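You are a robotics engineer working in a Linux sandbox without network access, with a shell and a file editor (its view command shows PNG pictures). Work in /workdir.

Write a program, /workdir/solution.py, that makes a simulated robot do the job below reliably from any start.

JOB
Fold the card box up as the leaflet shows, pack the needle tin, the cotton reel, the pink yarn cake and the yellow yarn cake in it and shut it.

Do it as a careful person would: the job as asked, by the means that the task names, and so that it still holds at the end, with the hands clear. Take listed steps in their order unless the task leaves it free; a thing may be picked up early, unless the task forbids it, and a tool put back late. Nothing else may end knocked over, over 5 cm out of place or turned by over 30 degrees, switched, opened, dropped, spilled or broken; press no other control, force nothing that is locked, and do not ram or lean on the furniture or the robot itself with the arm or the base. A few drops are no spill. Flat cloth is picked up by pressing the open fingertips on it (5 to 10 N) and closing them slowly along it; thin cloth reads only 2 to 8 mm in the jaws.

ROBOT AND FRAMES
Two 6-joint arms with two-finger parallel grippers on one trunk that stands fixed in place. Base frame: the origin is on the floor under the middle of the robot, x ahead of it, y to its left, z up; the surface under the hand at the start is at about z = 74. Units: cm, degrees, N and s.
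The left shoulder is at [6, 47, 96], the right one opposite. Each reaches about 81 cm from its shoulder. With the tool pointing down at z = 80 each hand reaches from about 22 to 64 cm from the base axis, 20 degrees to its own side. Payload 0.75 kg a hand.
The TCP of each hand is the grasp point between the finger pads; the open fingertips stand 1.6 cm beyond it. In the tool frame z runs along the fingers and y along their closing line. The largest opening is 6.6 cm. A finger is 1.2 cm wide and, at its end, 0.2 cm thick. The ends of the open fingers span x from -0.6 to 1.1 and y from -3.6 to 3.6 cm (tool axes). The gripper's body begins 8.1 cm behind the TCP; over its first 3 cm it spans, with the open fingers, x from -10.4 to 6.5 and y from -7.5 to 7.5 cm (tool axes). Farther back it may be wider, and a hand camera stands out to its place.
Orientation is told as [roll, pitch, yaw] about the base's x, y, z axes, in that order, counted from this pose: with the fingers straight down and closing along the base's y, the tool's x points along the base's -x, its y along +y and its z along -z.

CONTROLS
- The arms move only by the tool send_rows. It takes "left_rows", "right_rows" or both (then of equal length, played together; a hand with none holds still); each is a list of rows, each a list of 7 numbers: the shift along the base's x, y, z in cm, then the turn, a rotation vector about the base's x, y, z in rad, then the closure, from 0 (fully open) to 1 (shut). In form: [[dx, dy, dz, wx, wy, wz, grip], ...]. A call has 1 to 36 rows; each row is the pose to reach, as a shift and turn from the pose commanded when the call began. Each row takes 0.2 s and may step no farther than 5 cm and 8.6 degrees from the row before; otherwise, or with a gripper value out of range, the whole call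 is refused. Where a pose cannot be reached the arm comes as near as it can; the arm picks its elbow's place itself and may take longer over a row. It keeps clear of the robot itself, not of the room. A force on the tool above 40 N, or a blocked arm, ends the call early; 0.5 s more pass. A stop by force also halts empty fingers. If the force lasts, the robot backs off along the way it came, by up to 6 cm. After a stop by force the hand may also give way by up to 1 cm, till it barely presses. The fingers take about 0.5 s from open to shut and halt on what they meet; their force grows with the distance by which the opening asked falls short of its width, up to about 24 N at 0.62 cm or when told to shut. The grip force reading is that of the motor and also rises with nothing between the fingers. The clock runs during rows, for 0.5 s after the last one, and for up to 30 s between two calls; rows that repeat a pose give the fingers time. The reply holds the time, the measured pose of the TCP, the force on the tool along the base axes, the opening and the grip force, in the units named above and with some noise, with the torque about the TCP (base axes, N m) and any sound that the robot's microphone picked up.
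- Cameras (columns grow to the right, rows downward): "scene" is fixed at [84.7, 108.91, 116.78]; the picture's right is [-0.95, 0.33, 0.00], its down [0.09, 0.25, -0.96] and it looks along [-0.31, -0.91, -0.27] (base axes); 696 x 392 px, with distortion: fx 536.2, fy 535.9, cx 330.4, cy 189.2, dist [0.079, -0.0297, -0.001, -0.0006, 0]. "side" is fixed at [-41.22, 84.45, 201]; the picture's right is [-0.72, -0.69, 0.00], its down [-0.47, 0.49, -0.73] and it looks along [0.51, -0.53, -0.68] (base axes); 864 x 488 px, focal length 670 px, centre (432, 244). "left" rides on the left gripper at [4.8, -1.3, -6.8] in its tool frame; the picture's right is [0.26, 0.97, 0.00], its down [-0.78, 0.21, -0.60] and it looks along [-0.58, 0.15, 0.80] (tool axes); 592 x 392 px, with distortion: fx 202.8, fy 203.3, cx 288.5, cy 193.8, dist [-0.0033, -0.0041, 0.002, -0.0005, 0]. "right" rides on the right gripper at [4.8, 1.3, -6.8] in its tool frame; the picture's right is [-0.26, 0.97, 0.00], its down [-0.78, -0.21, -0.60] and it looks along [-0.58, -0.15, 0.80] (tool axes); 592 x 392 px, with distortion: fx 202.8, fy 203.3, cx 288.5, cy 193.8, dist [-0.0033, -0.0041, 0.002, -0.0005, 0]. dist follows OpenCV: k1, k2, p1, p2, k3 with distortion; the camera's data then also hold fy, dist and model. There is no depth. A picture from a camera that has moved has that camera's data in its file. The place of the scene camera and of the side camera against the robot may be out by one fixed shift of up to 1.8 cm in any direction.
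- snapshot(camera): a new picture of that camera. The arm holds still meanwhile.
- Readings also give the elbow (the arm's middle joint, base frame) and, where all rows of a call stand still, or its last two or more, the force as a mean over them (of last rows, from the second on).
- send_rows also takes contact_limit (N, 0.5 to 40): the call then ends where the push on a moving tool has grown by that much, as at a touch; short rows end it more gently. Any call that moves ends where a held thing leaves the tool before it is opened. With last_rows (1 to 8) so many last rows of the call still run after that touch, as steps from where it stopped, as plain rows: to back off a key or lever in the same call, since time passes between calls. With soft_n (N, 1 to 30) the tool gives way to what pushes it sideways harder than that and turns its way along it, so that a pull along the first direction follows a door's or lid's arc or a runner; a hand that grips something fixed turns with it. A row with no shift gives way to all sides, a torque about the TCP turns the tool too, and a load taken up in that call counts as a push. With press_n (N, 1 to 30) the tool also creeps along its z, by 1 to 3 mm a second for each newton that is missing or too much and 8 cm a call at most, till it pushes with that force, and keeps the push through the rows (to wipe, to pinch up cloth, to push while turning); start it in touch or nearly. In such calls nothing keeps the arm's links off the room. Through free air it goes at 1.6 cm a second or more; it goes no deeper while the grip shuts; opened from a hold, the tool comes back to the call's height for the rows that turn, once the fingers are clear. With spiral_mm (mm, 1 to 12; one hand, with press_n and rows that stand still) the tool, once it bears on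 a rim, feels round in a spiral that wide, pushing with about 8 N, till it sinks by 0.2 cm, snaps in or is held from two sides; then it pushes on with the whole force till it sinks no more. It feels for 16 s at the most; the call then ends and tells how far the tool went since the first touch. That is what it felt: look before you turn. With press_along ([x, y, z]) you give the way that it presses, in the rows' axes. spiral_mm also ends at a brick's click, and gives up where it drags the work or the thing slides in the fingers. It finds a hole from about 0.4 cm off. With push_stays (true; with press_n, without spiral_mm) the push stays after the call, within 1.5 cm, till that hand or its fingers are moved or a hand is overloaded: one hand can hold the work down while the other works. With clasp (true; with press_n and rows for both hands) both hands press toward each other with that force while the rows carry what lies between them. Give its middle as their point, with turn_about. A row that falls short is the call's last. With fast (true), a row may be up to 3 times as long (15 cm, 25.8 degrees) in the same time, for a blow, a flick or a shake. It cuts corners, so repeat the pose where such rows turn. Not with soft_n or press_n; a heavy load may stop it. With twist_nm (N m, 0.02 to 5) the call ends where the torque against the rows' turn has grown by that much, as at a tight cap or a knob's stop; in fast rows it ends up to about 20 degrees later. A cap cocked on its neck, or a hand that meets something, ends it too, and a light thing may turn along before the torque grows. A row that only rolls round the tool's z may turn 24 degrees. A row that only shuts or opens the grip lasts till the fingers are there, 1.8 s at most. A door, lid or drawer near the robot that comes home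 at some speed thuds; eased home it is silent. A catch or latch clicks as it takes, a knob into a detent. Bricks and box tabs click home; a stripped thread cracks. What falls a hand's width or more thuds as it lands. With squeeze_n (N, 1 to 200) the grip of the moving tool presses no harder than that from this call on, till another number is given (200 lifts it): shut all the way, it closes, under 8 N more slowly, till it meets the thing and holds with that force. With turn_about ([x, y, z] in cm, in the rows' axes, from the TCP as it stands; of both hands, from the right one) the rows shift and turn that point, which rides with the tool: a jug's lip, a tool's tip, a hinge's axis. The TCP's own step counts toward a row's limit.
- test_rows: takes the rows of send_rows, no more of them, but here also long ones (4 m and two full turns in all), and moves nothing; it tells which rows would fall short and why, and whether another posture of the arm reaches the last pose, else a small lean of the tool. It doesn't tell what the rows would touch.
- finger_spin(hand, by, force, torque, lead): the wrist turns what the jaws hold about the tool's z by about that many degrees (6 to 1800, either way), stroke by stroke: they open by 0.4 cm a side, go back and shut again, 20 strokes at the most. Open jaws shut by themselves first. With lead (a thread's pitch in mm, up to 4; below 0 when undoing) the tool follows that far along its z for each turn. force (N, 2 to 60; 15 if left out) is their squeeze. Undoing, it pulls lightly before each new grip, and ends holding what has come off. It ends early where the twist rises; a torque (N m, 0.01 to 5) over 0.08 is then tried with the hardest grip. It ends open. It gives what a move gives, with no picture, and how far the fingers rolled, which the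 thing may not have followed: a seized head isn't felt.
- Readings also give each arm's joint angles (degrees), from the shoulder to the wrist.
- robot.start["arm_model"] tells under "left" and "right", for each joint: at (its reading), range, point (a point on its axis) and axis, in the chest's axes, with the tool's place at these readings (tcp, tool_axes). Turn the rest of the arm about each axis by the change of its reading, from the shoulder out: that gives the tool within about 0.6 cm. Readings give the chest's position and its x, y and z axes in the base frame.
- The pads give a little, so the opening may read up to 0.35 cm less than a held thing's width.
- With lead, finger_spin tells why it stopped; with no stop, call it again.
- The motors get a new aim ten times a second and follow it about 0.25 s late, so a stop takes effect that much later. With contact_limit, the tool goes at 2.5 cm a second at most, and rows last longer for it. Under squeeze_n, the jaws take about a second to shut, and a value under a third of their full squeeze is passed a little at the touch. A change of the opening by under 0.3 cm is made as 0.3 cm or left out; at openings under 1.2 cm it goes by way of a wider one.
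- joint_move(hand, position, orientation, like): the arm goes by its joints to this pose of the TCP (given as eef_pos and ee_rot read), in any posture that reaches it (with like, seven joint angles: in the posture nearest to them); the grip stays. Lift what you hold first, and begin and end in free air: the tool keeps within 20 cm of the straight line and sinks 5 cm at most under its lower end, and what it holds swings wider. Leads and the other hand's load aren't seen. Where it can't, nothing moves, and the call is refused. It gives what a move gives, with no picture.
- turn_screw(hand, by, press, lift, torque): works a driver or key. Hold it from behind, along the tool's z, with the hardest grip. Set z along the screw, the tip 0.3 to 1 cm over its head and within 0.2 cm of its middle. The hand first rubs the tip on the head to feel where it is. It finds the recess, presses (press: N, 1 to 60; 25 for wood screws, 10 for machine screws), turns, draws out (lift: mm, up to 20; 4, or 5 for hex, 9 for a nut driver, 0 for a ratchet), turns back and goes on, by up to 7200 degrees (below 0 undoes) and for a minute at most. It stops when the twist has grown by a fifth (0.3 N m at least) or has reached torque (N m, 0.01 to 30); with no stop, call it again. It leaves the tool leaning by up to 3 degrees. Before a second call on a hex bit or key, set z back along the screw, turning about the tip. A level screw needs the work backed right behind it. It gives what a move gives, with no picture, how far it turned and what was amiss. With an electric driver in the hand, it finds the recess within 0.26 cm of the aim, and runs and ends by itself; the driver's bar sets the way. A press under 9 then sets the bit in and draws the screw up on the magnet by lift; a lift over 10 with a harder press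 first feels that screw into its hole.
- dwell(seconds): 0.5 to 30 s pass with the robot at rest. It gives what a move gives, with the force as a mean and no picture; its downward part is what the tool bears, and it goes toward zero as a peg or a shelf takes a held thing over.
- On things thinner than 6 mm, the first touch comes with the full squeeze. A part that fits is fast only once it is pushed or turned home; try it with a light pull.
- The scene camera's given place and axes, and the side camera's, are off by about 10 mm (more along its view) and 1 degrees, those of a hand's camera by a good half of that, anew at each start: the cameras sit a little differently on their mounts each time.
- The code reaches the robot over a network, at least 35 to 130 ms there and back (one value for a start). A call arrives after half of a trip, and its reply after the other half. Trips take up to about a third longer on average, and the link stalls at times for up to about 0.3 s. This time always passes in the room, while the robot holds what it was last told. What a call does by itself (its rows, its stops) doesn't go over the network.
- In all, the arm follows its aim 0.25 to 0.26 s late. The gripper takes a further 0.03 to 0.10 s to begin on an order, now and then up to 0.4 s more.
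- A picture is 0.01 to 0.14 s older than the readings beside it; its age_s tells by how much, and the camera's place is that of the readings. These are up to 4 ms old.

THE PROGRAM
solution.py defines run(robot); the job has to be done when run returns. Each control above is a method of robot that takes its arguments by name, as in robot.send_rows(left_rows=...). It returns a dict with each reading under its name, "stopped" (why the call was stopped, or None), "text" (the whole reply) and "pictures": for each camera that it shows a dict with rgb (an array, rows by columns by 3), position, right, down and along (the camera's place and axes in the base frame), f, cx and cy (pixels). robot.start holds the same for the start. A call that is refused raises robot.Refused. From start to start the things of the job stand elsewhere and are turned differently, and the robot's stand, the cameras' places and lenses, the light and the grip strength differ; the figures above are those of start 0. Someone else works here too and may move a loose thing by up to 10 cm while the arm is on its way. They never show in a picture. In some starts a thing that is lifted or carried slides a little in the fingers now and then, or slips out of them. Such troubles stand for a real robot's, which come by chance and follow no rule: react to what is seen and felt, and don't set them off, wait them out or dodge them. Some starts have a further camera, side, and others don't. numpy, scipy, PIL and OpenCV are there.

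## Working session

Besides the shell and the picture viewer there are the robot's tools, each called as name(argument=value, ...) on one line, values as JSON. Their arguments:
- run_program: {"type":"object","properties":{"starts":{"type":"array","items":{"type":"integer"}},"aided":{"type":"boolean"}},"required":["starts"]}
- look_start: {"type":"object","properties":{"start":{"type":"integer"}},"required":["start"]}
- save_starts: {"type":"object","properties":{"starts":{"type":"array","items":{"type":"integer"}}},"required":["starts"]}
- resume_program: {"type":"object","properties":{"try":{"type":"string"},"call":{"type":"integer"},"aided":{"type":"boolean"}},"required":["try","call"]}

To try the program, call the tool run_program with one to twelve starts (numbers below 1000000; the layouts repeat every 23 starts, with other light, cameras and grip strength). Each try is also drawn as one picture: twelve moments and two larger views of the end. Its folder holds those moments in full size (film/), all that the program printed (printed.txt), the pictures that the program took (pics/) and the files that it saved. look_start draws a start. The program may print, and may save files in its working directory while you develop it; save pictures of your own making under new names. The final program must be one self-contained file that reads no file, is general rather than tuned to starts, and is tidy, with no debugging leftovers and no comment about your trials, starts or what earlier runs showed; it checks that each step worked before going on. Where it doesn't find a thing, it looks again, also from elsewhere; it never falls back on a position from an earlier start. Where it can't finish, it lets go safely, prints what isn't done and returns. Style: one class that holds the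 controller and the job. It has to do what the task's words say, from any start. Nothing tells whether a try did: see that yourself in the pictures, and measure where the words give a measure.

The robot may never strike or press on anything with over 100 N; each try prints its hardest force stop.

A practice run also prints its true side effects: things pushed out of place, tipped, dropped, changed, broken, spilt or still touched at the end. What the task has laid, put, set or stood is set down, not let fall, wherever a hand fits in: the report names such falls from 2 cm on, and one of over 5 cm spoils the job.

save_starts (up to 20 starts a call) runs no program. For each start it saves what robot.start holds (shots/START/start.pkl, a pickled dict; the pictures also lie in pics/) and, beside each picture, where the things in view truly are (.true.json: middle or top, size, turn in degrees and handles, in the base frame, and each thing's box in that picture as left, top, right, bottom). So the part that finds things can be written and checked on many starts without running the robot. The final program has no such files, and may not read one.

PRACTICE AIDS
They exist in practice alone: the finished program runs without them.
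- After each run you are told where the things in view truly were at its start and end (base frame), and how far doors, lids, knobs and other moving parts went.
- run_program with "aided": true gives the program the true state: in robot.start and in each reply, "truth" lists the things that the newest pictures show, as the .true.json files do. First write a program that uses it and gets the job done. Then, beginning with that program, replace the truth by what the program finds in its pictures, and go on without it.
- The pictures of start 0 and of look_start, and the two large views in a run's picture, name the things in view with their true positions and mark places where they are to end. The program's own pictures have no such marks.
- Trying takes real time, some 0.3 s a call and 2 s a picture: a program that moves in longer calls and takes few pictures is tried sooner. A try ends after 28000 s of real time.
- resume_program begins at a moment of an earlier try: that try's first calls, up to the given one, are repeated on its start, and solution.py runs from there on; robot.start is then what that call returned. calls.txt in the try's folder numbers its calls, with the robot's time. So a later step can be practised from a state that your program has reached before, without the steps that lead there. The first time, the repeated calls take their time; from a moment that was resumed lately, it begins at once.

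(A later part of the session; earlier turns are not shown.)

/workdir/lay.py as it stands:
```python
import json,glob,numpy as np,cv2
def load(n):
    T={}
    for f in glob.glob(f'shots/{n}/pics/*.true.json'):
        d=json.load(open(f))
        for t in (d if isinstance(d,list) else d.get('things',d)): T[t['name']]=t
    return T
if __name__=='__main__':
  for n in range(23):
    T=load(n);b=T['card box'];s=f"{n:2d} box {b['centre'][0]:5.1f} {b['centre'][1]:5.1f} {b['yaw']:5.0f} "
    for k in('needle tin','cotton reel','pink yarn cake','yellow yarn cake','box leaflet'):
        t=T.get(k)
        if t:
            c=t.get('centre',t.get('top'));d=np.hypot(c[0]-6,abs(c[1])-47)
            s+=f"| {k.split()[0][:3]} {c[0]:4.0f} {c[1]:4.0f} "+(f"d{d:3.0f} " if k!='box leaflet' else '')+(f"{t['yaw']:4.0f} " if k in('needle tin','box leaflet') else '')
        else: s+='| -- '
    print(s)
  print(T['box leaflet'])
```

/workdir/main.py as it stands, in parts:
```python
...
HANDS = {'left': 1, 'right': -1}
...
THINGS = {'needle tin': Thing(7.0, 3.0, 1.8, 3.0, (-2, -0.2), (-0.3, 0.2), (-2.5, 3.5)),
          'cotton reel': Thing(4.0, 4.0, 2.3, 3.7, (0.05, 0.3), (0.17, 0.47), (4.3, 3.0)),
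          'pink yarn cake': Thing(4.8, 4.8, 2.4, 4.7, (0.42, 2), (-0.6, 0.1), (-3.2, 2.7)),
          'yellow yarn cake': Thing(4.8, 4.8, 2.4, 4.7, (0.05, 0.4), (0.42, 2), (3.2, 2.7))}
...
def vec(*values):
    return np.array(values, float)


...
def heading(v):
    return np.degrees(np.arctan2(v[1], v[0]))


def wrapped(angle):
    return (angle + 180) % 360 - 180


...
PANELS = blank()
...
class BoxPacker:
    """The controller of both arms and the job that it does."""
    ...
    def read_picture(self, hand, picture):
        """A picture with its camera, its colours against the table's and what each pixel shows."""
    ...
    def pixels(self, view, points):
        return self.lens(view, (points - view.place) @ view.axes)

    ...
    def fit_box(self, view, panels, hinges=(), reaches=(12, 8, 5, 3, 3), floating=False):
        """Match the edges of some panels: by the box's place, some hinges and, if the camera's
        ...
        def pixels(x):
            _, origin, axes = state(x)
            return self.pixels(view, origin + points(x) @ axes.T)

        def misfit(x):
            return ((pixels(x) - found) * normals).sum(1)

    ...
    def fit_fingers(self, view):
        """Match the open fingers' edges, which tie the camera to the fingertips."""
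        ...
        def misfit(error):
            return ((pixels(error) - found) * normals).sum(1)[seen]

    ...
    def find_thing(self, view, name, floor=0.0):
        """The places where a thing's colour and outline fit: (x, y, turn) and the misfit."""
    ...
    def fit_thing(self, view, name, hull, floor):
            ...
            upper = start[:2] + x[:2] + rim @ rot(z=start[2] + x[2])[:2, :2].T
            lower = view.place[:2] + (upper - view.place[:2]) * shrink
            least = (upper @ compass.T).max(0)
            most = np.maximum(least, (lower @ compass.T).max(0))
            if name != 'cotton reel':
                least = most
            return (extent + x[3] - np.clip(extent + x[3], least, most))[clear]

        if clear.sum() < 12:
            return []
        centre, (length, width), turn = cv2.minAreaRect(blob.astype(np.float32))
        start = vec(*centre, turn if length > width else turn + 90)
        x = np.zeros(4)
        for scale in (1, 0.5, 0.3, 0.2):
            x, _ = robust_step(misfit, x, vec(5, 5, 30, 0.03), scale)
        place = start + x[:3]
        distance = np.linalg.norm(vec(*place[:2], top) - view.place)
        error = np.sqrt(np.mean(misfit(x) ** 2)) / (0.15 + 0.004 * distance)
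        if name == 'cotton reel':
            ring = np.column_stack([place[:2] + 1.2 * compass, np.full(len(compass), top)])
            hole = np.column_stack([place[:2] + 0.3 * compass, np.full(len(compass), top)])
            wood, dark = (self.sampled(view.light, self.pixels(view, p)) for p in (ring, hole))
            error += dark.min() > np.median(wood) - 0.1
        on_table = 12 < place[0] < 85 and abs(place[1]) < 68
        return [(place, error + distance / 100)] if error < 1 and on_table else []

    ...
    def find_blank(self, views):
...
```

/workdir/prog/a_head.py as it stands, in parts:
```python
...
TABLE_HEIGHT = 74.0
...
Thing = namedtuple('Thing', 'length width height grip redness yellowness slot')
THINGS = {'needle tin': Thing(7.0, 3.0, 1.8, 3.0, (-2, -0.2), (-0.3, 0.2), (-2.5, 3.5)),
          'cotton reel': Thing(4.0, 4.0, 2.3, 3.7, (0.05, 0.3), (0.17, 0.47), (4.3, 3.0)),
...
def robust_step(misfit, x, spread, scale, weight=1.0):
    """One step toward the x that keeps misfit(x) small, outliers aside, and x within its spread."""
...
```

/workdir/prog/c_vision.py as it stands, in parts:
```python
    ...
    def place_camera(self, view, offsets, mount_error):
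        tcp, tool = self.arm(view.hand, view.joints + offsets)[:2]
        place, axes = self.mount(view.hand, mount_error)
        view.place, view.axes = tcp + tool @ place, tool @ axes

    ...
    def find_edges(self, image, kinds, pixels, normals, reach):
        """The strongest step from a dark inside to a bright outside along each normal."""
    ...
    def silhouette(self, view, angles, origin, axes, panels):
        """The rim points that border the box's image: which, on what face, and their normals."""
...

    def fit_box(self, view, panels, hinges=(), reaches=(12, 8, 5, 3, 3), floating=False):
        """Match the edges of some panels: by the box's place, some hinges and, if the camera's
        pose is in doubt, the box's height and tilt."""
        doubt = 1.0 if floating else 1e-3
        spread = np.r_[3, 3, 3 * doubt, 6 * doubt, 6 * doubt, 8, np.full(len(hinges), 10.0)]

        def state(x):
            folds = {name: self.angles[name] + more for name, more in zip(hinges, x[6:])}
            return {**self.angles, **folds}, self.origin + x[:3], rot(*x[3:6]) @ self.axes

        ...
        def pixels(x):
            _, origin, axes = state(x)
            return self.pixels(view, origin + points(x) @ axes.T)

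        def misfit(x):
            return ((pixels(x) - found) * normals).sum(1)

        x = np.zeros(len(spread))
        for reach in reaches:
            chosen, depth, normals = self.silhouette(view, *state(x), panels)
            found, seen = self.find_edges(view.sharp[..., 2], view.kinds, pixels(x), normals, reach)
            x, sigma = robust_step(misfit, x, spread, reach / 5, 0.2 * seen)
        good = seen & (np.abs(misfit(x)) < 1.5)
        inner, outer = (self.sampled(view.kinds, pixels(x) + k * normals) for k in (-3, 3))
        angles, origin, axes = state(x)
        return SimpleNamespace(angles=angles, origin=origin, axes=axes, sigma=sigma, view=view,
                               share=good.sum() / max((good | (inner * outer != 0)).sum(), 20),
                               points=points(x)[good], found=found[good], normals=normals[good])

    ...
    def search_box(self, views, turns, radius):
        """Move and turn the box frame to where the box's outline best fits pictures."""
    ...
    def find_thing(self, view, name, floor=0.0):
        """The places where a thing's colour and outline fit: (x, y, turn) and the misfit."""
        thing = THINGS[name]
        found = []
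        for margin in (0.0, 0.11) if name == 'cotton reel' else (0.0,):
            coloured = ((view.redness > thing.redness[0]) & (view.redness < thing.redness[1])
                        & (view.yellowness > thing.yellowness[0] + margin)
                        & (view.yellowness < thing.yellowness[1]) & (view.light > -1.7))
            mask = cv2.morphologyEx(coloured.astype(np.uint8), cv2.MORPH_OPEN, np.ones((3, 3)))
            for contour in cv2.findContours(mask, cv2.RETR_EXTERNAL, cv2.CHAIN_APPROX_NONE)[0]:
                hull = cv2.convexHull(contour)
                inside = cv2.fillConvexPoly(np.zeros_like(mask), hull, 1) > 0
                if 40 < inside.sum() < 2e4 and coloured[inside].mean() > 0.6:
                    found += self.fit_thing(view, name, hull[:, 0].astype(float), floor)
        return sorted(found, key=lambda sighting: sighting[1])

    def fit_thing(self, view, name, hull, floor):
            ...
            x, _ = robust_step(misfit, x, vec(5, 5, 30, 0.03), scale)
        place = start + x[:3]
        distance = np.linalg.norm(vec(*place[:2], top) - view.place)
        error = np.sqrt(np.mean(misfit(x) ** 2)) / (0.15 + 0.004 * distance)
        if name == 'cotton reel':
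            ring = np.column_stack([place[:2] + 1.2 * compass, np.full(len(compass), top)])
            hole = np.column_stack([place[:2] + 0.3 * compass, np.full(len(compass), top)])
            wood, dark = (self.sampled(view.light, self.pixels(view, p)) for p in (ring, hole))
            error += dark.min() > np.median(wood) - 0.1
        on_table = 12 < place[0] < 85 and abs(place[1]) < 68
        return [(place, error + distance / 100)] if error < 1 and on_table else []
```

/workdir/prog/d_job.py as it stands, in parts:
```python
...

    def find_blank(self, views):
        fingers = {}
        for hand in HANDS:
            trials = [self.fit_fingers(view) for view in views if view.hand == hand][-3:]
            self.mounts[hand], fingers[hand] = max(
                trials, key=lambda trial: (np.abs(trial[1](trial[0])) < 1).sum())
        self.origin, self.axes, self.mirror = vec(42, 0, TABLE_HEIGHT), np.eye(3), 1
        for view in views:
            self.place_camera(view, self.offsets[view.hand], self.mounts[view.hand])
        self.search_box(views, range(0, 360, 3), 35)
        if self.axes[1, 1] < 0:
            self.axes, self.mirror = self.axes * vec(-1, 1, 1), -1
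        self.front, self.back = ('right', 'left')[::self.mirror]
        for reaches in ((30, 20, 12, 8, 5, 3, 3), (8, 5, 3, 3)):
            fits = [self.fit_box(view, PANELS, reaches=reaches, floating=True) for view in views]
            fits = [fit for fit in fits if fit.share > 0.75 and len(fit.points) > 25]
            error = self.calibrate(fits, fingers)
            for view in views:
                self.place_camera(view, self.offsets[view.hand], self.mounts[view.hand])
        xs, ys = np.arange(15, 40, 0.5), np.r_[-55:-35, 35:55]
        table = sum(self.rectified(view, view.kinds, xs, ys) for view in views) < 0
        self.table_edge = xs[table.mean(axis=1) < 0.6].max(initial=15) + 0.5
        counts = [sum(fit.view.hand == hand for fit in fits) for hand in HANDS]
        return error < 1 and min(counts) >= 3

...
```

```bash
        self.angles['back wall'] = rest

    def fold_wing(self, s):
        name = 'wing', s

        def fold(attempt):
            more = 4 * attempt if self.angles[name] > 70 else 0
            self.fold_flank(name, self.back, 24.5, 7.7, 4.52, 10, 4.5, 158 + more, 7)
        self.fold_on_lid(name, -4 * s, 9.56, 88, fold)

    def fold_flap(self):
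        """Fold the flap not quite square, so that it will bear on the front wall from inside."""
        width = 4.58

        def at(out, up, roll=3.5, opening=OPEN, push=(0, 0)):
            middle = vec(0, 30.25 + out, up) + vec(0, -cosd(roll), sind(roll)) * opening / 2
            return Way(middle, rot(x=-roll) @ lean(0, 0, 180), opening, vec(0, -push[0], push[1]))

        def bending(angle, roll=30, opening=5, force=3.5):
            out, up = rot(z=angle)[:2, :2] @ vec(width - 1.3, -HALF_CARD) + vec(0, HALF_CARD)
            return at(out, up, roll, opening, force * vec(sind(angle), cosd(angle)))

        def go(ways, brace=0, **pace):
            held = [Way(push=vec(0, brace, -25))] * len(ways)
            self.move({self.back: ways, self.front: held}, **pace)

        def fold(attempt):
            force = 4 + 0.8 * attempt
            outside = [at(width + 0.6, 1), at(width + 0.6, 0.3), at(width + 0.6, 0, push=(0, -4))]
            touch = at(width - 0.22, 0, push=(force, -4))
            self.travel(self.back, at(width + 0.6, 9))
            if self.angles['flap'] < 25:
                go(outside, step=1.5, hold=1)
                go([touch] + [at(width * cosd(a) - 0.22, width * sind(a), push=(force, 0))
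                              for a in (10, 20, 30)], 3, step=0.33, hold=3)
                go([at(width + 1.2, 3)] + outside, step=1.5, hold=1)
                go([touch, at(width - 0.3, 0.6, 12, push=(force, 0)),
                    at(width - 0.7, 1.2, 35, push=(3.5, 1))], 3, step=0.25)
            else:
                go([at(width + 0.6, 1.2), at(width - 0.7, 1.2, 35)], step=1.5)
            go([at(width - 1.7, 1.9, 45, push=(3, 1.5))], 3, step=0.25)
            go([bending(60, 40, OPEN), bending(90, 30, OPEN), bending(118)], step=0.5, hold=2)
            self.wait(3)
            go([bending(90, force=0), bending(60, force=0), at(4, width - 1.5, 30, 5),
                at(7, 7, 30, 5)], step=1.2)
            self.angles['flap'] = 74.0
        self.fold_on_lid('flap', 0, 3.6, 60, fold)

    # Packing.

    def grasp(self, hand, name):
        """The way at which the hand can take a thing with least risk of touching anything else."""
        thing, place = THINGS[name], self.places[name]
        target = vec(*place[:2], self.origin[2] + 0.9)
        inward = heading(SHOULDER[hand] - target)
        cameras = (place[2], place[2] + 180) if thing.length > thing.width else (
            inward + np.arange(0, 360, 15))
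        body = np.array([(x, y, z) for x, half, z in ((-11.8, 3, -11), (6, 3, -8.5), (0, 7.6, -8.5))
                         for y in (half, -half)])
        others = [other[:2] for key, other in self.places.items() if key != name]
        choices = []
        for camera in cameras:
            for tilt in (0, 10, 20, 30, 40, 48, -10, -20):
                tool = lean(inward, tilt, camera)
                wrist = target - tool @ (FINGERTIP + vec(0, 0, WRIST_TO_TCP)) - SHOULDER[hand]
                roll = abs(wrapped(camera - inward))
                if np.linalg.norm(wrist) > WRIST_REACH - 0.5 or roll > 160:
                    continue
                points = target + body @ tool.T
                leaflet = np.minimum(points[:, 0] - 55, 32 - np.abs(points[:, 1])).max()
                fingers = [target[:2] + s * 4.2 * tool[:2, 1] for s in (1, -1)]
                room = min([np.linalg.norm(f - other) for f in fingers for other in others] + [6])
                cost = (abs(tilt) / 10 + 20 * abs(tool[2, 1]) + roll / 90 + max(leaflet, 0) - 2 * room
                        + max(np.abs(points[:, 1]).max() - 60, 0) + max(20 - points[:, 0].min(), 0))
                choices.append((cost, Way(self.in_box_frame(place) + vec(0, 0, 0.9),
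                                          self.axes.T @ tool * vec(1, self.mirror, 1), OPEN)))
        for _, way in sorted(choices, key=lambda choice: choice[0])[:25]:
            if self.within_reach(hand, way):
                return way
        raise RuntimeError(f'the {name} is out of reach')

    def within_reach(self, hand, way):
        rows = []
        final = self.joints_for(hand, way.tip, way.tool)
        above = self.joints_for(hand, way.tip + vec(0, 0, 10), way.tool)
        for joints in ((self.goal[hand] + above) / 2, above, final):
            load = self.deflection(hand, joints, NO_PUSH)
            rows.append(self.as_row(hand, *self.arm(hand, joints + load / 2)[:2], 0.0))
        return 'fall short' not in self.robot.test_rows(**{hand + '_rows': rows})['text']

    def sight_thing(self, name):
        """Bring the nearer hand over a thing, ready to take it, and find it anew from there."""
        for _ in range(6):
            expected = self.places[name]
            hand, other = ('left', 'right') if expected[1] > 0 else ('right', 'left')
            if abs((self.origin + self.axes @ self.aim(other).tip)[1] - expected[1]) < 35:
                self.stand_by(other)
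            way = self.grasp(hand, name)
            self.travel(hand, way._replace(tip=way.tip - 9 * way.tool[:, 2]), hold=2)
            sightings = self.find_thing(self.snapshot(hand), name)
            if sightings:
                self.places[name] = sightings[0][0]
                if np.linalg.norm((self.places[name] - expected)[:2]) < 1.5:
                    return hand
            else:
                self.search_thing(name)
        raise RuntimeError(f'the {name} does not stay in view')

    def holds(self, hand, name):
        return abs(self.gap(hand) - THINGS[name].grip) < 0.55

    def pick_up(self, hand, name):
        way = self.grasp(hand, name)
        self.go(hand, way._replace(tip=way.tip - 3 * way.tool[:, 2]), hold=1)
        self.go(hand, way._replace(tip=2 * way.tip - self.tip(hand) - 3 * way.tool[:, 2]), step=1.5)
        self.go(hand, Way(opening=0), hold=6, squeeze_n=8)
        if not self.holds(hand, name):
            raise RuntimeError(f'the {name} is not between the fingers')

    def carry(self, hand, name, goal, height, tool=None):
        """Carry the held thing at a height, set it down and let go of it."""
        start, goal = self.aim(hand).tip, goal + vec(0, 0, 0.9)
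        self.carrying = True
        try:
            self.go(hand, Way(vec(*start[:2], height)), Way(vec(*goal[:2], height), tool))
            self.go(hand, Way(goal + vec(0, 0, 2)), Way(goal), step=1.5, hold=2)
        finally:
            self.carrying = False
            self.places[name][:2] = (self.origin + self.axes @ self.tip(hand))[:2]
        if not self.holds(hand, name):
            raise RuntimeError(f'the {name} has slipped')
        self.go(hand, Way(opening=min(THINGS[name].width + 1.2, OPEN)), hold=3, squeeze_n=200)
        self.go(hand, Way(goal + vec(0, 0, 8)))

    def is_packed(self, name):
        return np.abs(self.in_box_frame(self.places[name])).max() < 6.5

    def pack(self, name):
        def act(_):
            hand = self.sight_thing(name)
            if self.is_packed(name):
                return
            home = 1 if hand == self.back else -1
            x, y = THINGS[name].slot
            self.pick_up(hand, name)
            self.carry(hand, name, vec(x, home * y + 0.15, 2 * HALF_CARD),
                       self.clear_height() + 1 if hand == self.back else 9, lean(0, 0, 180))
            self.stand_by(hand)

        self.stand_by(self.back)
        self.look_at_tray()
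        if not any(map(self.is_packed, THINGS)):
            self.bring_box(PACKING_PLACE, self.look_at_tray)
        self.until(lambda: self.is_packed(name), act, 6)

    # Shutting.

    def shut_lid(self):
        """Raise the back wall, fold the lid over it and tuck the flap in behind the front wall."""
        def behind(tip, tilt, opening):
            return Way(tip + vec(0, cosd(tilt), -sind(tilt)) * opening / 2, lean(90, tilt, 180),
                       opening)

        def astride(lid, height=4.6, y=8.75):
            wall = vec(0, y, height)
            top = min((self.on_lid(90, lid, along, -HALF_CARD) for along in np.arange(3, 8, 0.02)),
                      key=lambda point: abs(np.linalg.norm(point - wall) - 6.5))
            return Way((wall + top) / 2, lean(90, heading((y - top[1], top[2] - height)), 180), 6.5)

        def done():
            self.stand_by(self.back)
            self.look(self.front, -8, ['back wall', 'lid'])
            return self.angles['back wall'] + self.angles['lid'] > 174

        def act(_):
            front, back = self.front, self.back
            low = self.angles['back wall'] - 10
            self.travel(back, behind(vec(0, 33, 4), 50, 0))
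            self.travel(front, Way(vec(0, -12, 6), lean(270, 55, 270), 4))
            self.go(front, Way(vec(0, -8.95, 3.5)), step=1.5)
            self.go(back, *[behind(self.on_lid(a, 0, 13.5, -0.3), 50, 0)
                            for a in np.linspace(low, 90, 7)], step=1.2)
            self.go(back, *[behind(self.on_lid(90, lid, along, -0.2), tilt, opening)
                            for lid, along, tilt, opening
                            in ((15, 12, 50, 0), (28, 9, 50, 3), (38, 6.5, 48, 6.5))],
                    astride(48, 4.6, 9.7), astride(58, 4.5, 9.5), astride(64), astride(69),
                    step=0.8, hold=2)
            self.go(front, Way(vec(0, -12, 4.5)), Way(vec(0, -12, 7.6)), Way(vec(0, -9.5, 7.6)),
                    step=1.2)
            self.go(front, Way(vec(0, -7.05, 7.6)), step=0.5, hold=2)
            self.move({front: [Way(vec(0, -7.2, 6.5))], back: [astride(78, 4.4)]}, step=0.25, hold=2)
            self.go(front, Way(vec(0, -10, 7)), Way(vec(0, -14, 10)), step=1)
            self.go(back, astride(84, 4.3), astride(90, 4.3), astride(91.5, 4.2), step=0.25, hold=5)
            tip = self.aim(back).tip
            self.go(back, Way(tip + vec(0, 0.7, 0.3)), Way(tip + vec(0, 2, 3)), step=0.5)
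            self.angles.update({'back wall': 90.0, 'lid': 90.0})
        self.until(done, act)
        self.stand_by(self.front)

    # The job.

    def steps(self):
        return [('find the blank', self.survey),
                ('find the things', self.find_things),
                ('clear the work area', self.clear_work_area),
                ('fold up the far side', partial(self.fold_side, 1)),
                ('fold up the near side', partial(self.fold_side, -1)),
                ('fold in the ears', self.fold_ears),
                ('raise the front wall', self.raise_front_wall),
                ('lock the front wall', self.lock_front_wall),
                ('fold the back wall', self.fold_back_wall),
                ('fold the far wing', partial(self.fold_wing, 1)),
                ('fold the near wing', partial(self.fold_wing, -1)),
                ('fold the flap', self.fold_flap),
                *[(f'pack the {name}', partial(self.pack, name)) for name in THINGS],
                ('shut the lid', self.shut_lid)]

    def run(self):
        steps = self.steps()
        for index, (_, step) in enumerate(steps):
            try:
                step()
            except (RuntimeError, self.robot.Refused) as trouble:
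                self.back_off()
                print(f'Not done, as {trouble}:', ', '.join(name for name, _ in steps[index:]))
                return
        print('The box is folded, packed and shut.')


def run(robot):
    BoxPacker(robot).run()
EOF
cat prog/a_head.py prog/b_motion.py prog/c_vision.py prog/d_job.py > main.py; python3 -c "import main; print(len(open('main.py').readlines()), sum(len(p.rim) for p in main.PANELS.values()))"
```

```text
1404 988
```

```bash
cd /workdir; wc -l prog/*.py; cat > t_start.py <<'EOF'
import pickle,time,sys
from main import *
from lay import load
np.set_printoptions(precision=2,suppress=True,linewidth=200)
for n in range(23):
    d=pickle.load(open(f'shots/{n}/start.pkl','rb'));T=load(n);b=T['card box']
    p=BoxPacker(SimpleNamespace(start=d));t=time.time()
    views=[p.read_picture(h,d['pictures'][h]) for h in HANDS]
    s=''
    for v in views:
        e,m=p.fit_fingers(v);s+=f' {(abs(m(e))<1).sum()}/{np.median(abs(m(e))):.2f}'
    p.find_blank(views)
    yaw=heading(p.axes[:,1])-90
    fits=[p.fit_box(v,PANELS,floating=True) for v in views]
    s+=f' box {p.origin[:2]-b["centre"][:2]} {wrapped(yaw-b["yaw"]):.1f} '+' '.join(f'{f.share:.2f}/{len(f.points)}' for f in fits)
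    for k in THINGS:
        r=sorted([x for v in views for x in p.find_thing(v,k)],key=lambda x:x[1])
        s+=' | '+' '.join(f'{np.linalg.norm(x[0][:2]-T[k]["centre"][:2]):.1f}({x[1]:.1f})' for x in r)
    print(n,s,f'{time.time()-t:.1f}s')
EOF
python3 t_start.py
```

```text
  153 prog/a_head.py
  229 prog/b_motion.py
  349 prog/c_vision.py
  673 prog/d_job.py
 1404 total
0  78/0.07 77/0.06 box [-0.44 -0.6 ] -0.2 1.00/180 0.98/127 |  | 0.9(0.5) 0.9(1.0) | 0.8(1.1) |  0.7s
1  77/0.10 78/0.08 box [-0.38 -0.14] 0.2 1.00/222 0.95/96 |  | 0.0(0.4) 0.0(0.8) 51.7(0.9) | 0.8(1.1) |  0.7s
2  78/0.06 77/0.08 box [ 0.57 -0.17] 2.7 0.99/155 1.00/175 | 2.4(1.4) | 104.3(1.7) | 1.5(0.8) |  0.7s
3  78/0.08 78/0.08 box [0.53 0.06] 1.3 1.00/215 0.99/180 |  | 1.5(0.6) 1.5(1.3) |  |  0.6s
4  77/0.06 76/0.09 box [ 1.1 16.5] 171.0 0.51/110 0.33/44 |  | 2.9(0.6) 2.9(1.0) 115.0(1.4) | 5.4(0.7) | 9.2(1.1) 0.6s
5  78/0.09 77/0.07 box [-0.01 -0.21] 0.9 1.00/208 0.99/144 |  | 0.3(0.7) | 0.8(1.0) |  0.6s
6  77/0.06 77/0.05 box [-0.1   0.24] -0.4 1.00/164 0.99/217 |  |  | 0.4(1.0) |  0.7s
7  78/0.08 77/0.06 box [ 0.09 -0.2 ] 0.2 1.00/129 0.92/222 |  |  | 0.2(1.4) 0.2(1.4) | 0.1(1.1) 0.7s
8  77/0.10 77/0.09 box [0.62 0.19] 2.5 0.99/141 0.98/109 | 1.7(0.8) |  | 1.1(1.0) |  0.6s
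9  76/0.07 77/0.09 box [-0.05 -0.14] -0.0 1.00/103 0.99/187 |  | 0.5(0.9) | 0.1(0.7) 0.2(1.2) |  0.7s
10  77/0.07 78/0.06 box [-0.56  0.98] 2.5 1.00/65 1.00/173 |  | 0.9(0.5) 0.9(1.2) 60.1(1.5) | 2.6(0.7) |  0.7s
11  79/0.06 78/0.07 box [ 0.92 -0.2 ] 0.9 1.00/131 0.99/137 |  | 1.1(0.5) 45.0(0.7) 1.0(1.2) | 0.2(0.8) | 0.8(1.2) 0.6(1.6) 0.7s
12  78/0.06 77/0.06 box [-0.2  0.1] 1.1 0.97/149 0.99/122 |  |  |  |  0.6s
13  77/0.06 78/0.07 box [-0.35  0.3 ] 0.5 1.00/210 1.00/168 |  | 0.4(0.5) 0.4(1.2) |  |  0.7s
14  78/0.10 76/0.07 box [0.13 0.  ] -0.9 1.00/130 1.00/143 | 1.4(1.4) | 0.9(0.8) | 1.1(0.8) |  0.7s
15  78/0.07 78/0.07 box [-3.5 15.3] -180.0 0.51/95 0.54/53 |  | 2.2(0.6) 2.3(1.3) | 3.3(1.1) |  0.6s
16  78/0.05 78/0.09 box [0.23 0.08] 0.8 0.99/196 0.99/91 | 0.7(0.9) | 1.2(0.5) | 0.7(1.2) |  0.6s
17  78/0.06 78/0.07 box [-0.43 -0.7 ] -1.3 0.99/192 1.00/180 |  | 2.5(0.8) | 1.2(1.3) |  0.6s
18  78/0.06 77/0.07 box [-0.44  0.24] -0.2 1.00/171 0.95/108 |  | 0.9(0.7) 1.5(1.0) 0.9(1.1) |  | 0.7(1.0) 0.6s
19  77/0.08 78/0.07 box [0.14 0.52] 1.4 1.00/213 1.00/177 |  | 1.4(0.7) 1.4(1.4) | 0.9(0.9) |  0.7s
20  78/0.09 77/0.07 box [ 0.31 -0.43] 0.6 0.96/108 0.99/185 |  | 0.9(0.5) 0.7(0.9) | 0.5(0.9) |  0.7s
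21  77/0.06 73/0.08 box [0.51 0.67] 0.7 0.99/117 0.99/168 |  | 1.0(0.5) 0.9(1.2) | 1.9(0.9) | 0.9(1.1) 0.7s
22  78/0.08 77/0.07 box [0.14 0.06] 1.4 0.99/187 1.00/221 |  | 0.7(0.7) 0.6(1.2) | 0.7(1.3) | 0.9(1.2) 0.7s
```

```bash
cd /workdir; cat > t_dbg.py <<'EOF'
import pickle,time,sys,json
from main import *
from lay import load
rows=[[],[],[]]
def crop(v,rgb,c,w,mask):
    M=np.array([[w/50,0,c[0]-w],[0,w/50,c[1]-w]]);f=lambda im,fl:cv2.warpAffine(im,M,(100,100),flags=fl|cv2.WARP_INVERSE_MAP)
    return np.vstack([f(rgb,cv2.INTER_CUBIC),cv2.cvtColor(f(mask.astype(np.uint8)*255,cv2.INTER_NEAREST),cv2.COLOR_GRAY2RGB)])
for n in range(23):
    d=pickle.load(open(f'shots/{n}/start.pkl','rb'));T=load(n)
    p=BoxPacker(SimpleNamespace(start=d))
    for h in HANDS:
        v=p.read_picture(h,d['pictures'][h]);rgb=d['pictures'][h]['rgb']
        if h=='right':
            c=p.pixels(v,vec(*T['needle tin']['centre']));rows[0].append(crop(v,rgb,c,30,v.redness<-0.2))
        for x in p.find_thing(v,'cotton reel'):
            if np.linalg.norm(x[0][:2]-T['cotton reel']['centre'][:2])>8:
                rows[1].append(crop(v,rgb,p.pixels(v,vec(*x[0][:2],76.3)),30,(v.yellowness>0.17)&(v.yellowness<0.47)));print(n,h,x)
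out=[np.hstack((r+[r[0]*0]*16)[:16]) for r in rows if r]
cv2.imwrite('v/a.png',np.vstack(out)[:,:,::-1])
EOF
python3 t_dbg.py
```

```text
1 left (array([ 52.42528754,  -6.02055032, 159.35459719]), np.float64(0.7707794827660425))
2 left (array([77.19341969, 64.93167946, 42.62587794]), np.float64(1.6835309492897665))
4 left (array([53.98308263, 65.48448869, 11.22098861]), np.float64(1.4314808412982014))
6 left (array([81.42274508, 63.70753437, 58.50196046]), np.float64(1.7669019661830254))
10 right (array([71.7876378 , 20.14898434, 40.08501024]), np.float64(1.4465685262095331))
11 right (array([68.26273892,  9.95410722, 30.10238998]), np.float64(0.6014775827607439))
```

View /workdir/v/a.png

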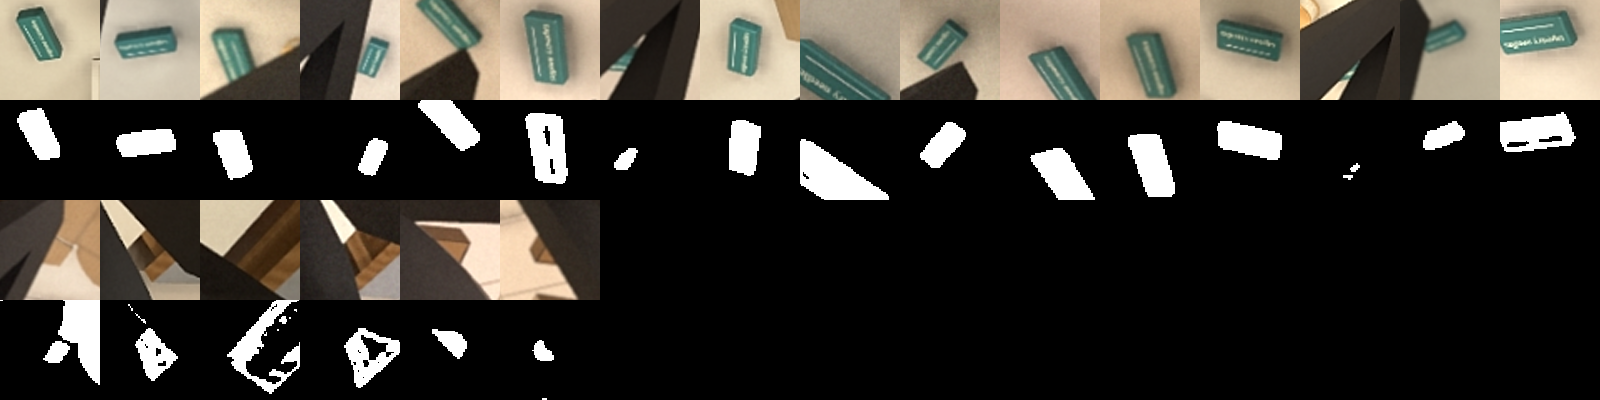

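```bash
cd /workdir; cat > t_dbg.py <<'EOF'
import pickle,time,sys,json
src=open('main.py').read().replace("        on_table = 12 <","        if name=='needle tin': print(place,start,error,clear.sum(),misfit(x).round(1))\n        on_table = 12 <").replace("        if clear.sum() < 12:","        if name=='needle tin' and clear.sum()<12: print('hidden')\n        if clear.sum() < 12:")
exec(src)
from lay import load
np.set_printoptions(precision=2,suppress=True,linewidth=200)
for n in (0,1,5,7,12):
    d=pickle.load(open(f'shots/{n}/start.pkl','rb'));T=load(n)
    p=BoxPacker(SimpleNamespace(start=d));v=p.read_picture('right',d['pictures']['right']);print(n,T['needle tin']['centre'],T['needle tin']['yaw']);p.find_thing(v,'needle tin')
EOF
python3 t_dbg.py
```

```text
0 [60.7, -34.7, 74.9] 4.0
[ 57.51 -34.59 176.65] [ 57.6  -34.63 179.79] 2.4902098050371864 24 [ 0.1  0.  -0.1 -0.1 -0.2 -0.4 -0.8 -1.2 -1.3 -1.4 -1.4 -1.3 -1.2 -1.1 -0.9 -0.5 -0.2  0.1 -0.  -0.2 -0.1 -0.1 -0.  -0. ]
1 [63.1, -44.8, 74.9] 88.0
[ 61.32 -44.2   93.62] [ 61.11 -44.41  86.5 ] 2.771400714745611 24 [-0.   0.1 -0.2 -0.4 -0.6 -0.9 -1.  -1.3 -1.6 -1.7 -1.8 -1.7 -1.  -0.6 -0.5 -0.2 -0.1 -0.1  0.1  0.1 -0.1 -0.2 -0.3 -0.5]
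5 [43.2, -33.1, 74.9] -23.0
[ 42.8  -32.81 154.4 ] [ 42.85 -32.74 156.99] 1.5977349201744566 24 [-0.1 -0.1 -0.1 -0.3 -0.4 -0.7 -0.9 -0.9 -0.9 -0.8 -0.7 -0.7 -0.5 -0.2 -0.2 -0.1  0.  -0.1 -0.1 -0.2 -0.1 -0.   0.1 -0.1]
7 [41.3, -40.2, 74.9] -38.0
[ 40.44 -40.61 148.52] [ 40.52 -40.11 141.65] 1.3454391392132579 24 [-0.1 -0.1 -0.1 -0.5  0.1 -0.1 -0.3 -0.5 -0.7 -0.8 -0.6 -0.8 -0.8 -0.7 -0.8 -0.8 -0.1 -0.1 -0.1 -0.1 -0.1 -0.1  0.1 -0.2]
12 [42.6, -35.3, 74.9] 62.0
[ 41.55 -34.8   57.25] [ 41.27 -34.54  61.63] 1.0578660829106799 24 [-0.6 -0.4 -0.3 -0.1 -0.2 -0.4 -0.3 -0.3 -0.2 -0.1 -0.2 -0.6 -0.4 -0.2 -0.2 -0.1 -0.1 -0.4 -0.3 -0.3 -0.2 -0.1 -0.3 -0.6]
```

```bash
cd /workdir; python3 - <<'EOF'
import re
f='prog/c_vision.py';s=open(f).read()
s=s.replace("""            for contour in cv2.findContours(mask, cv2.RETR_EXTERNAL, cv2.CHAIN_APPROX_NONE)[0]:
                hull = cv2.convexHull(contour)
                inside = cv2.fillConvexPoly(np.zeros_like(mask), hull, 1) > 0
                if 40 < inside.sum() < 2e4 and coloured[inside].mean() > 0.6:""","""            mask = cv2.dilate(mask, cv2.getStructuringElement(cv2.MORPH_CROSS, (3, 3)))
            for contour in cv2.findContours(mask, cv2.RETR_EXTERNAL, cv2.CHAIN_APPROX_NONE)[0]:
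                hull = cv2.convexHull(contour)
                inside = cv2.fillConvexPoly(np.zeros_like(mask), hull, 1) > 0
                if 60 < inside.sum() < 2e4 and coloured[inside].mean() > 0.55:""")
s=s.replace("if clear.sum() < 12:","if clear.sum() < (20 if name == 'cotton reel' else 14):")
s=s.replace("""            error += dark.min() > np.median(wood) - 0.1""","""            error += dark.min() > wood.min() - 0.05""")
s=s.replace("""        self.origin, self.axes, self.mirror = vec(42""","""        self.origin, self.axes, self.mirror = vec(42""")
open(f,'w').write(s)
f='prog/a_head.py';s=open(f).read()
s=s.replace("(-2, -0.2), (-0.3, 0.2)","(-2, -0.15), (-0.3, 0.2)")
open(f,'w').write(s)
f='prog/d_job.py';s=open(f).read()
old=s[s.index("        self.origin, self.axes, self.mirror = vec(42"):s.index("        for reaches in ((30")]
s=s.replace(old,"""        for view in views:
            self.place_camera(view, self.offsets[view.hand], self.mounts[view.hand])
        guesses = []
        for mirror in (1, -1):
            self.origin, self.axes = vec(42, 0, TABLE_HEIGHT), np.diag(vec(1, mirror, 1))
            self.search_box(views, range(-90, 91, 3), 35)
            guesses.append((sum(fit.share ** 4 for fit in self.fit_blank(views, 30)),
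                            mirror, self.origin, self.axes))
        _, self.mirror, self.origin, self.axes = max(guesses)
        self.front, self.back = ('right', 'left')[::self.mirror]
""")
s=s.replace("""        for reaches in ((30, 20, 12, 8, 5, 3, 3), (8, 5, 3, 3)):
            fits = [self.fit_box(view, PANELS, reaches=reaches, floating=True) for view in views]
            fits = [fit for fit in fits if fit.share > 0.75 and len(fit.points) > 25]
""","""        for reach in (30, 12, 5):
            fits = self.fit_blank(views, reach)
""")
s=s.replace("""    def find_blank(self, views):""","""    def fit_blank(self, views, reach):
        fits = [self.fit_box(view, PANELS, reach=reach, floating=True) for view in views]
        return [fit for fit in fits if fit.share > 0.8 and len(fit.points) > 25]

    def find_blank(self, views):""")
open(f,'w').write(s)
f='prog/c_vision.py';s=open(f).read()
s=s.replace("hinges=(), reaches=(12, 8, 5, 3, 3), floating=False","hinges=(), reach=12, floating=False")
s=s.replace("""        for reach in reaches:
            chosen, depth, normals = self.silhouette(view, *state(x), panels)
            found, seen = self.find_edges(view.sharp[..., 2], view.kinds, pixels(x), normals, reach)
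            x, sigma = robust_step(misfit, x, spread, reach / 5, 0.2 * seen)""","""        for span in (span for span in (30, 20, 12, 8, 5, 3, 3) if span <= reach):
            chosen, depth, normals = self.silhouette(view, *state(x), panels)
            found, seen = self.find_edges(view.sharp[..., 2], view.kinds, pixels(x), normals, span)
            x, sigma = robust_step(misfit, x, spread, span / 5, 0.2 * seen)""")
open(f,'w').write(s)
EOF
cat > build.sh <<'EOF'
#!/bin/bash
cat prog/a_head.py prog/b_motion.py prog/c_vision.py prog/d_job.py > main.py
EOF
chmod +x build.sh; ./build.sh; sed -i "s/if clear.sum() < 12:/XXX/g" t_dbg.py; python3 t_dbg.py; python3 t_start.py
```

```text
0 [60.7, -34.7, 74.9] 4.0
[ 58.27 -35.     0.64] [ 57.63 -34.63   0.01] 0.913633415616367 24 [-0.2 -0.3 -0.2 -0.2 -0.  -0.1 -0.1 -0.2 -0.3 -0.3 -0.3 -0.3 -0.1 -0.2 -0.2 -0.1 -0.1 -0.1  0.  -0.2 -0.3 -0.4 -0.5 -0.6]
1 [63.1, -44.8, 74.9] 88.0
[ 61.77 -44.71  90.12] [ 61.13 -44.41  87.05] 0.9824153667667205 24 [ 0.1 -0.1 -0.2 -0.2 -0.2 -0.3 -0.2 -0.4 -0.5 -0.5 -0.5 -0.5 -0.  -0.2 -0.2 -0.1 -0.1 -0.2 -0.  -0.2 -0.3 -0.4 -0.3 -0.3]
5 [43.2, -33.1, 74.9] -23.0
[ 43.01 -33.22 157.38] [ 42.87 -32.74 157.1 ] 0.4580367494248213 24 [-0.1 -0.1 -0.1 -0.1 -0.1 -0.  -0.1 -0.2 -0.2 -0.2 -0.1 -0.1 -0.1 -0.1 -0.1 -0.1 -0.1 -0.  -0.1 -0.2 -0.2 -0.2 -0.1 -0.1]
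7 [41.3, -40.2, 74.9] -38.0
[ 40.86 -40.76 142.72] [ 40.56 -40.12 141.66] 0.30590971732570993 24 [-0.1 -0.   0.  -0.1  0.  -0.  -0.1 -0.2 -0.1 -0.  -0.  -0.2 -0.1  0.  -0.1 -0.   0.  -0.1 -0.2 -0.2 -0.1 -0.  -0.  -0.1]
12 [42.6, -35.3, 74.9] 62.0
[ 41.56 -34.85  62.28] [ 41.29 -34.51  62.12] 0.3821420332059897 24 [-0.1 -0.1 -0.1  0.1  0.1 -0.1 -0.2 -0.2 -0.2 -0.1  0.  -0.2 -0.1 -0.  -0.   0.   0.  -0.1 -0.2 -0.2 -0.2 -0.1  0.  -0. ]
0  78/0.07 77/0.06 box [-0.44 -0.6 ] -0.2 1.00/180 0.97/126 | 1.1(0.8) | 1.0(0.5) 0.9(0.7) | 0.8(0.7) | 0.6(1.1) 0.9s
1  77/0.10 78/0.08 box [-0.4  -0.15] 0.2 1.00/222 0.95/96 | 0.4(0.9) | 0.2(0.4) 0.0(0.6) | 0.7(0.7) |  0.9s
2  78/0.06 77/0.08 box [ 0.57 -0.17] 2.7 0.99/155 1.00/175 | 2.1(1.0) |  | 1.4(0.5) |  0.9s
3  78/0.08 78/0.08 box [0.52 0.07] 1.3 1.00/215 0.99/180 | 1.7(1.0) 2.0(1.2) | 1.5(0.6) 1.5(0.9) | 1.1(0.9) | 0.9(1.0) 0.9s
4  77/0.06 76/0.09 box [ 0.23 -1.08] 0.5 1.00/224 1.00/161 | 1.5(0.7) | 1.5(0.5) 1.3(0.5) | 1.2(0.7) | 1.0(1.1) 0.9s
5  78/0.09 77/0.07 box [ 0.01 -0.2 ] 0.9 1.00/208 0.99/144 | 0.5(0.7) 0.7(0.9) | 0.4(0.5) 0.2(0.9) | 0.7(0.6) | 0.9(1.1) 0.8s
6  77/0.06 77/0.05 box [-0.1   0.25] -0.4 1.00/164 0.99/217 |  |  | 0.5(0.6) |  0.8s
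7  78/0.08 77/0.06 box [ 0.09 -0.19] 0.2 1.00/129 0.92/222 | 0.2(0.7) |  | 0.1(0.8) | 0.1(0.6) 0.8s
8  77/0.10 77/0.09 box [0.63 0.18] 2.5 0.99/141 0.98/109 | 1.7(0.5) |  | 1.1(0.6) | 1.8(1.2) 0.8s
9  76/0.07 77/0.09 box [-0.04 -0.14] -0.0 1.00/103 0.99/187 | 0.4(1.1) | 0.2(0.7) 0.6(1.4) | 0.1(0.7) 0.0(0.8) | 0.3(1.0) 0.8s
10  77/0.07 78/0.06 box [-0.58  0.97] 2.5 1.00/65 1.00/173 | 1.2(0.8) | 0.8(0.4) 0.9(0.9) | 2.6(0.5) | 3.0(1.1) 0.8s
11  79/0.06 78/0.07 box [ 0.89 -0.2 ] 0.9 1.00/131 0.99/137 | 1.3(0.7) | 1.2(0.5) 1.0(0.8) | 0.2(0.5) | 0.8(0.6) 0.5(1.1) 0.8s
12  78/0.06 77/0.06 box [-0.2   0.09] 1.1 0.97/149 0.99/122 | 0.3(0.8) |  |  | 0.8(1.2) 0.8s
13  77/0.06 78/0.07 box [-0.36  0.3 ] 0.6 1.00/210 1.00/168 |  |  |  | 1.3(1.2) 0.9s
14  78/0.10 76/0.07 box [ 0.11 -0.  ] -0.9 1.00/130 1.00/143 | 1.1(1.0) | 0.8(0.5) | 1.1(0.6) |  0.8s
15  78/0.07 78/0.07 box [-0.3  -0.61] -1.6 0.86/184 0.99/118 | 1.5(0.8) | 1.4(0.5) 1.6(0.8) | 1.3(0.7) | 1.6(1.4) 0.9s
16  78/0.05 78/0.09 box [0.21 0.06] 0.8 0.99/196 0.99/91 | 0.8(0.5) |  | 0.7(0.7) | 0.7(1.1) 0.8s
17  78/0.06 78/0.07 box [-0.45 -0.71] -1.3 0.99/192 1.00/180 | 1.5(0.8) |  | 1.3(0.7) |  0.9s
18  78/0.06 77/0.07 box [-0.43  0.24] -0.2 1.00/171 0.95/108 | 1.0(1.0) | 1.3(0.5) 1.4(1.3) |  | 0.6(0.7) 0.8s
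19  77/0.08 78/0.07 box [0.14 0.52] 1.4 1.00/213 1.00/177 | 1.0(0.7) | 1.5(0.7) 1.3(0.9) | 0.9(0.6) | 1.0(1.0) 0.9s
20  78/0.09 77/0.07 box [ 0.32 -0.43] 0.6 0.96/108 0.99/185 | 1.1(0.9) | 0.8(0.5) 1.0(0.6) | 0.5(0.6) | 0.4(1.3) 0.8s
21  77/0.06 73/0.08 box [0.48 0.66] 0.7 0.99/117 0.99/168 |  | 0.9(0.6) 0.9(0.7) | 2.0(0.6) | 0.9(0.7) 0.8s
22  78/0.08 77/0.07 box [0.14 0.06] 1.4 0.99/187 1.00/221 | 0.8(1.3) | 0.7(0.6) 0.6(0.7) | 0.7(0.6) |  0.9s
```

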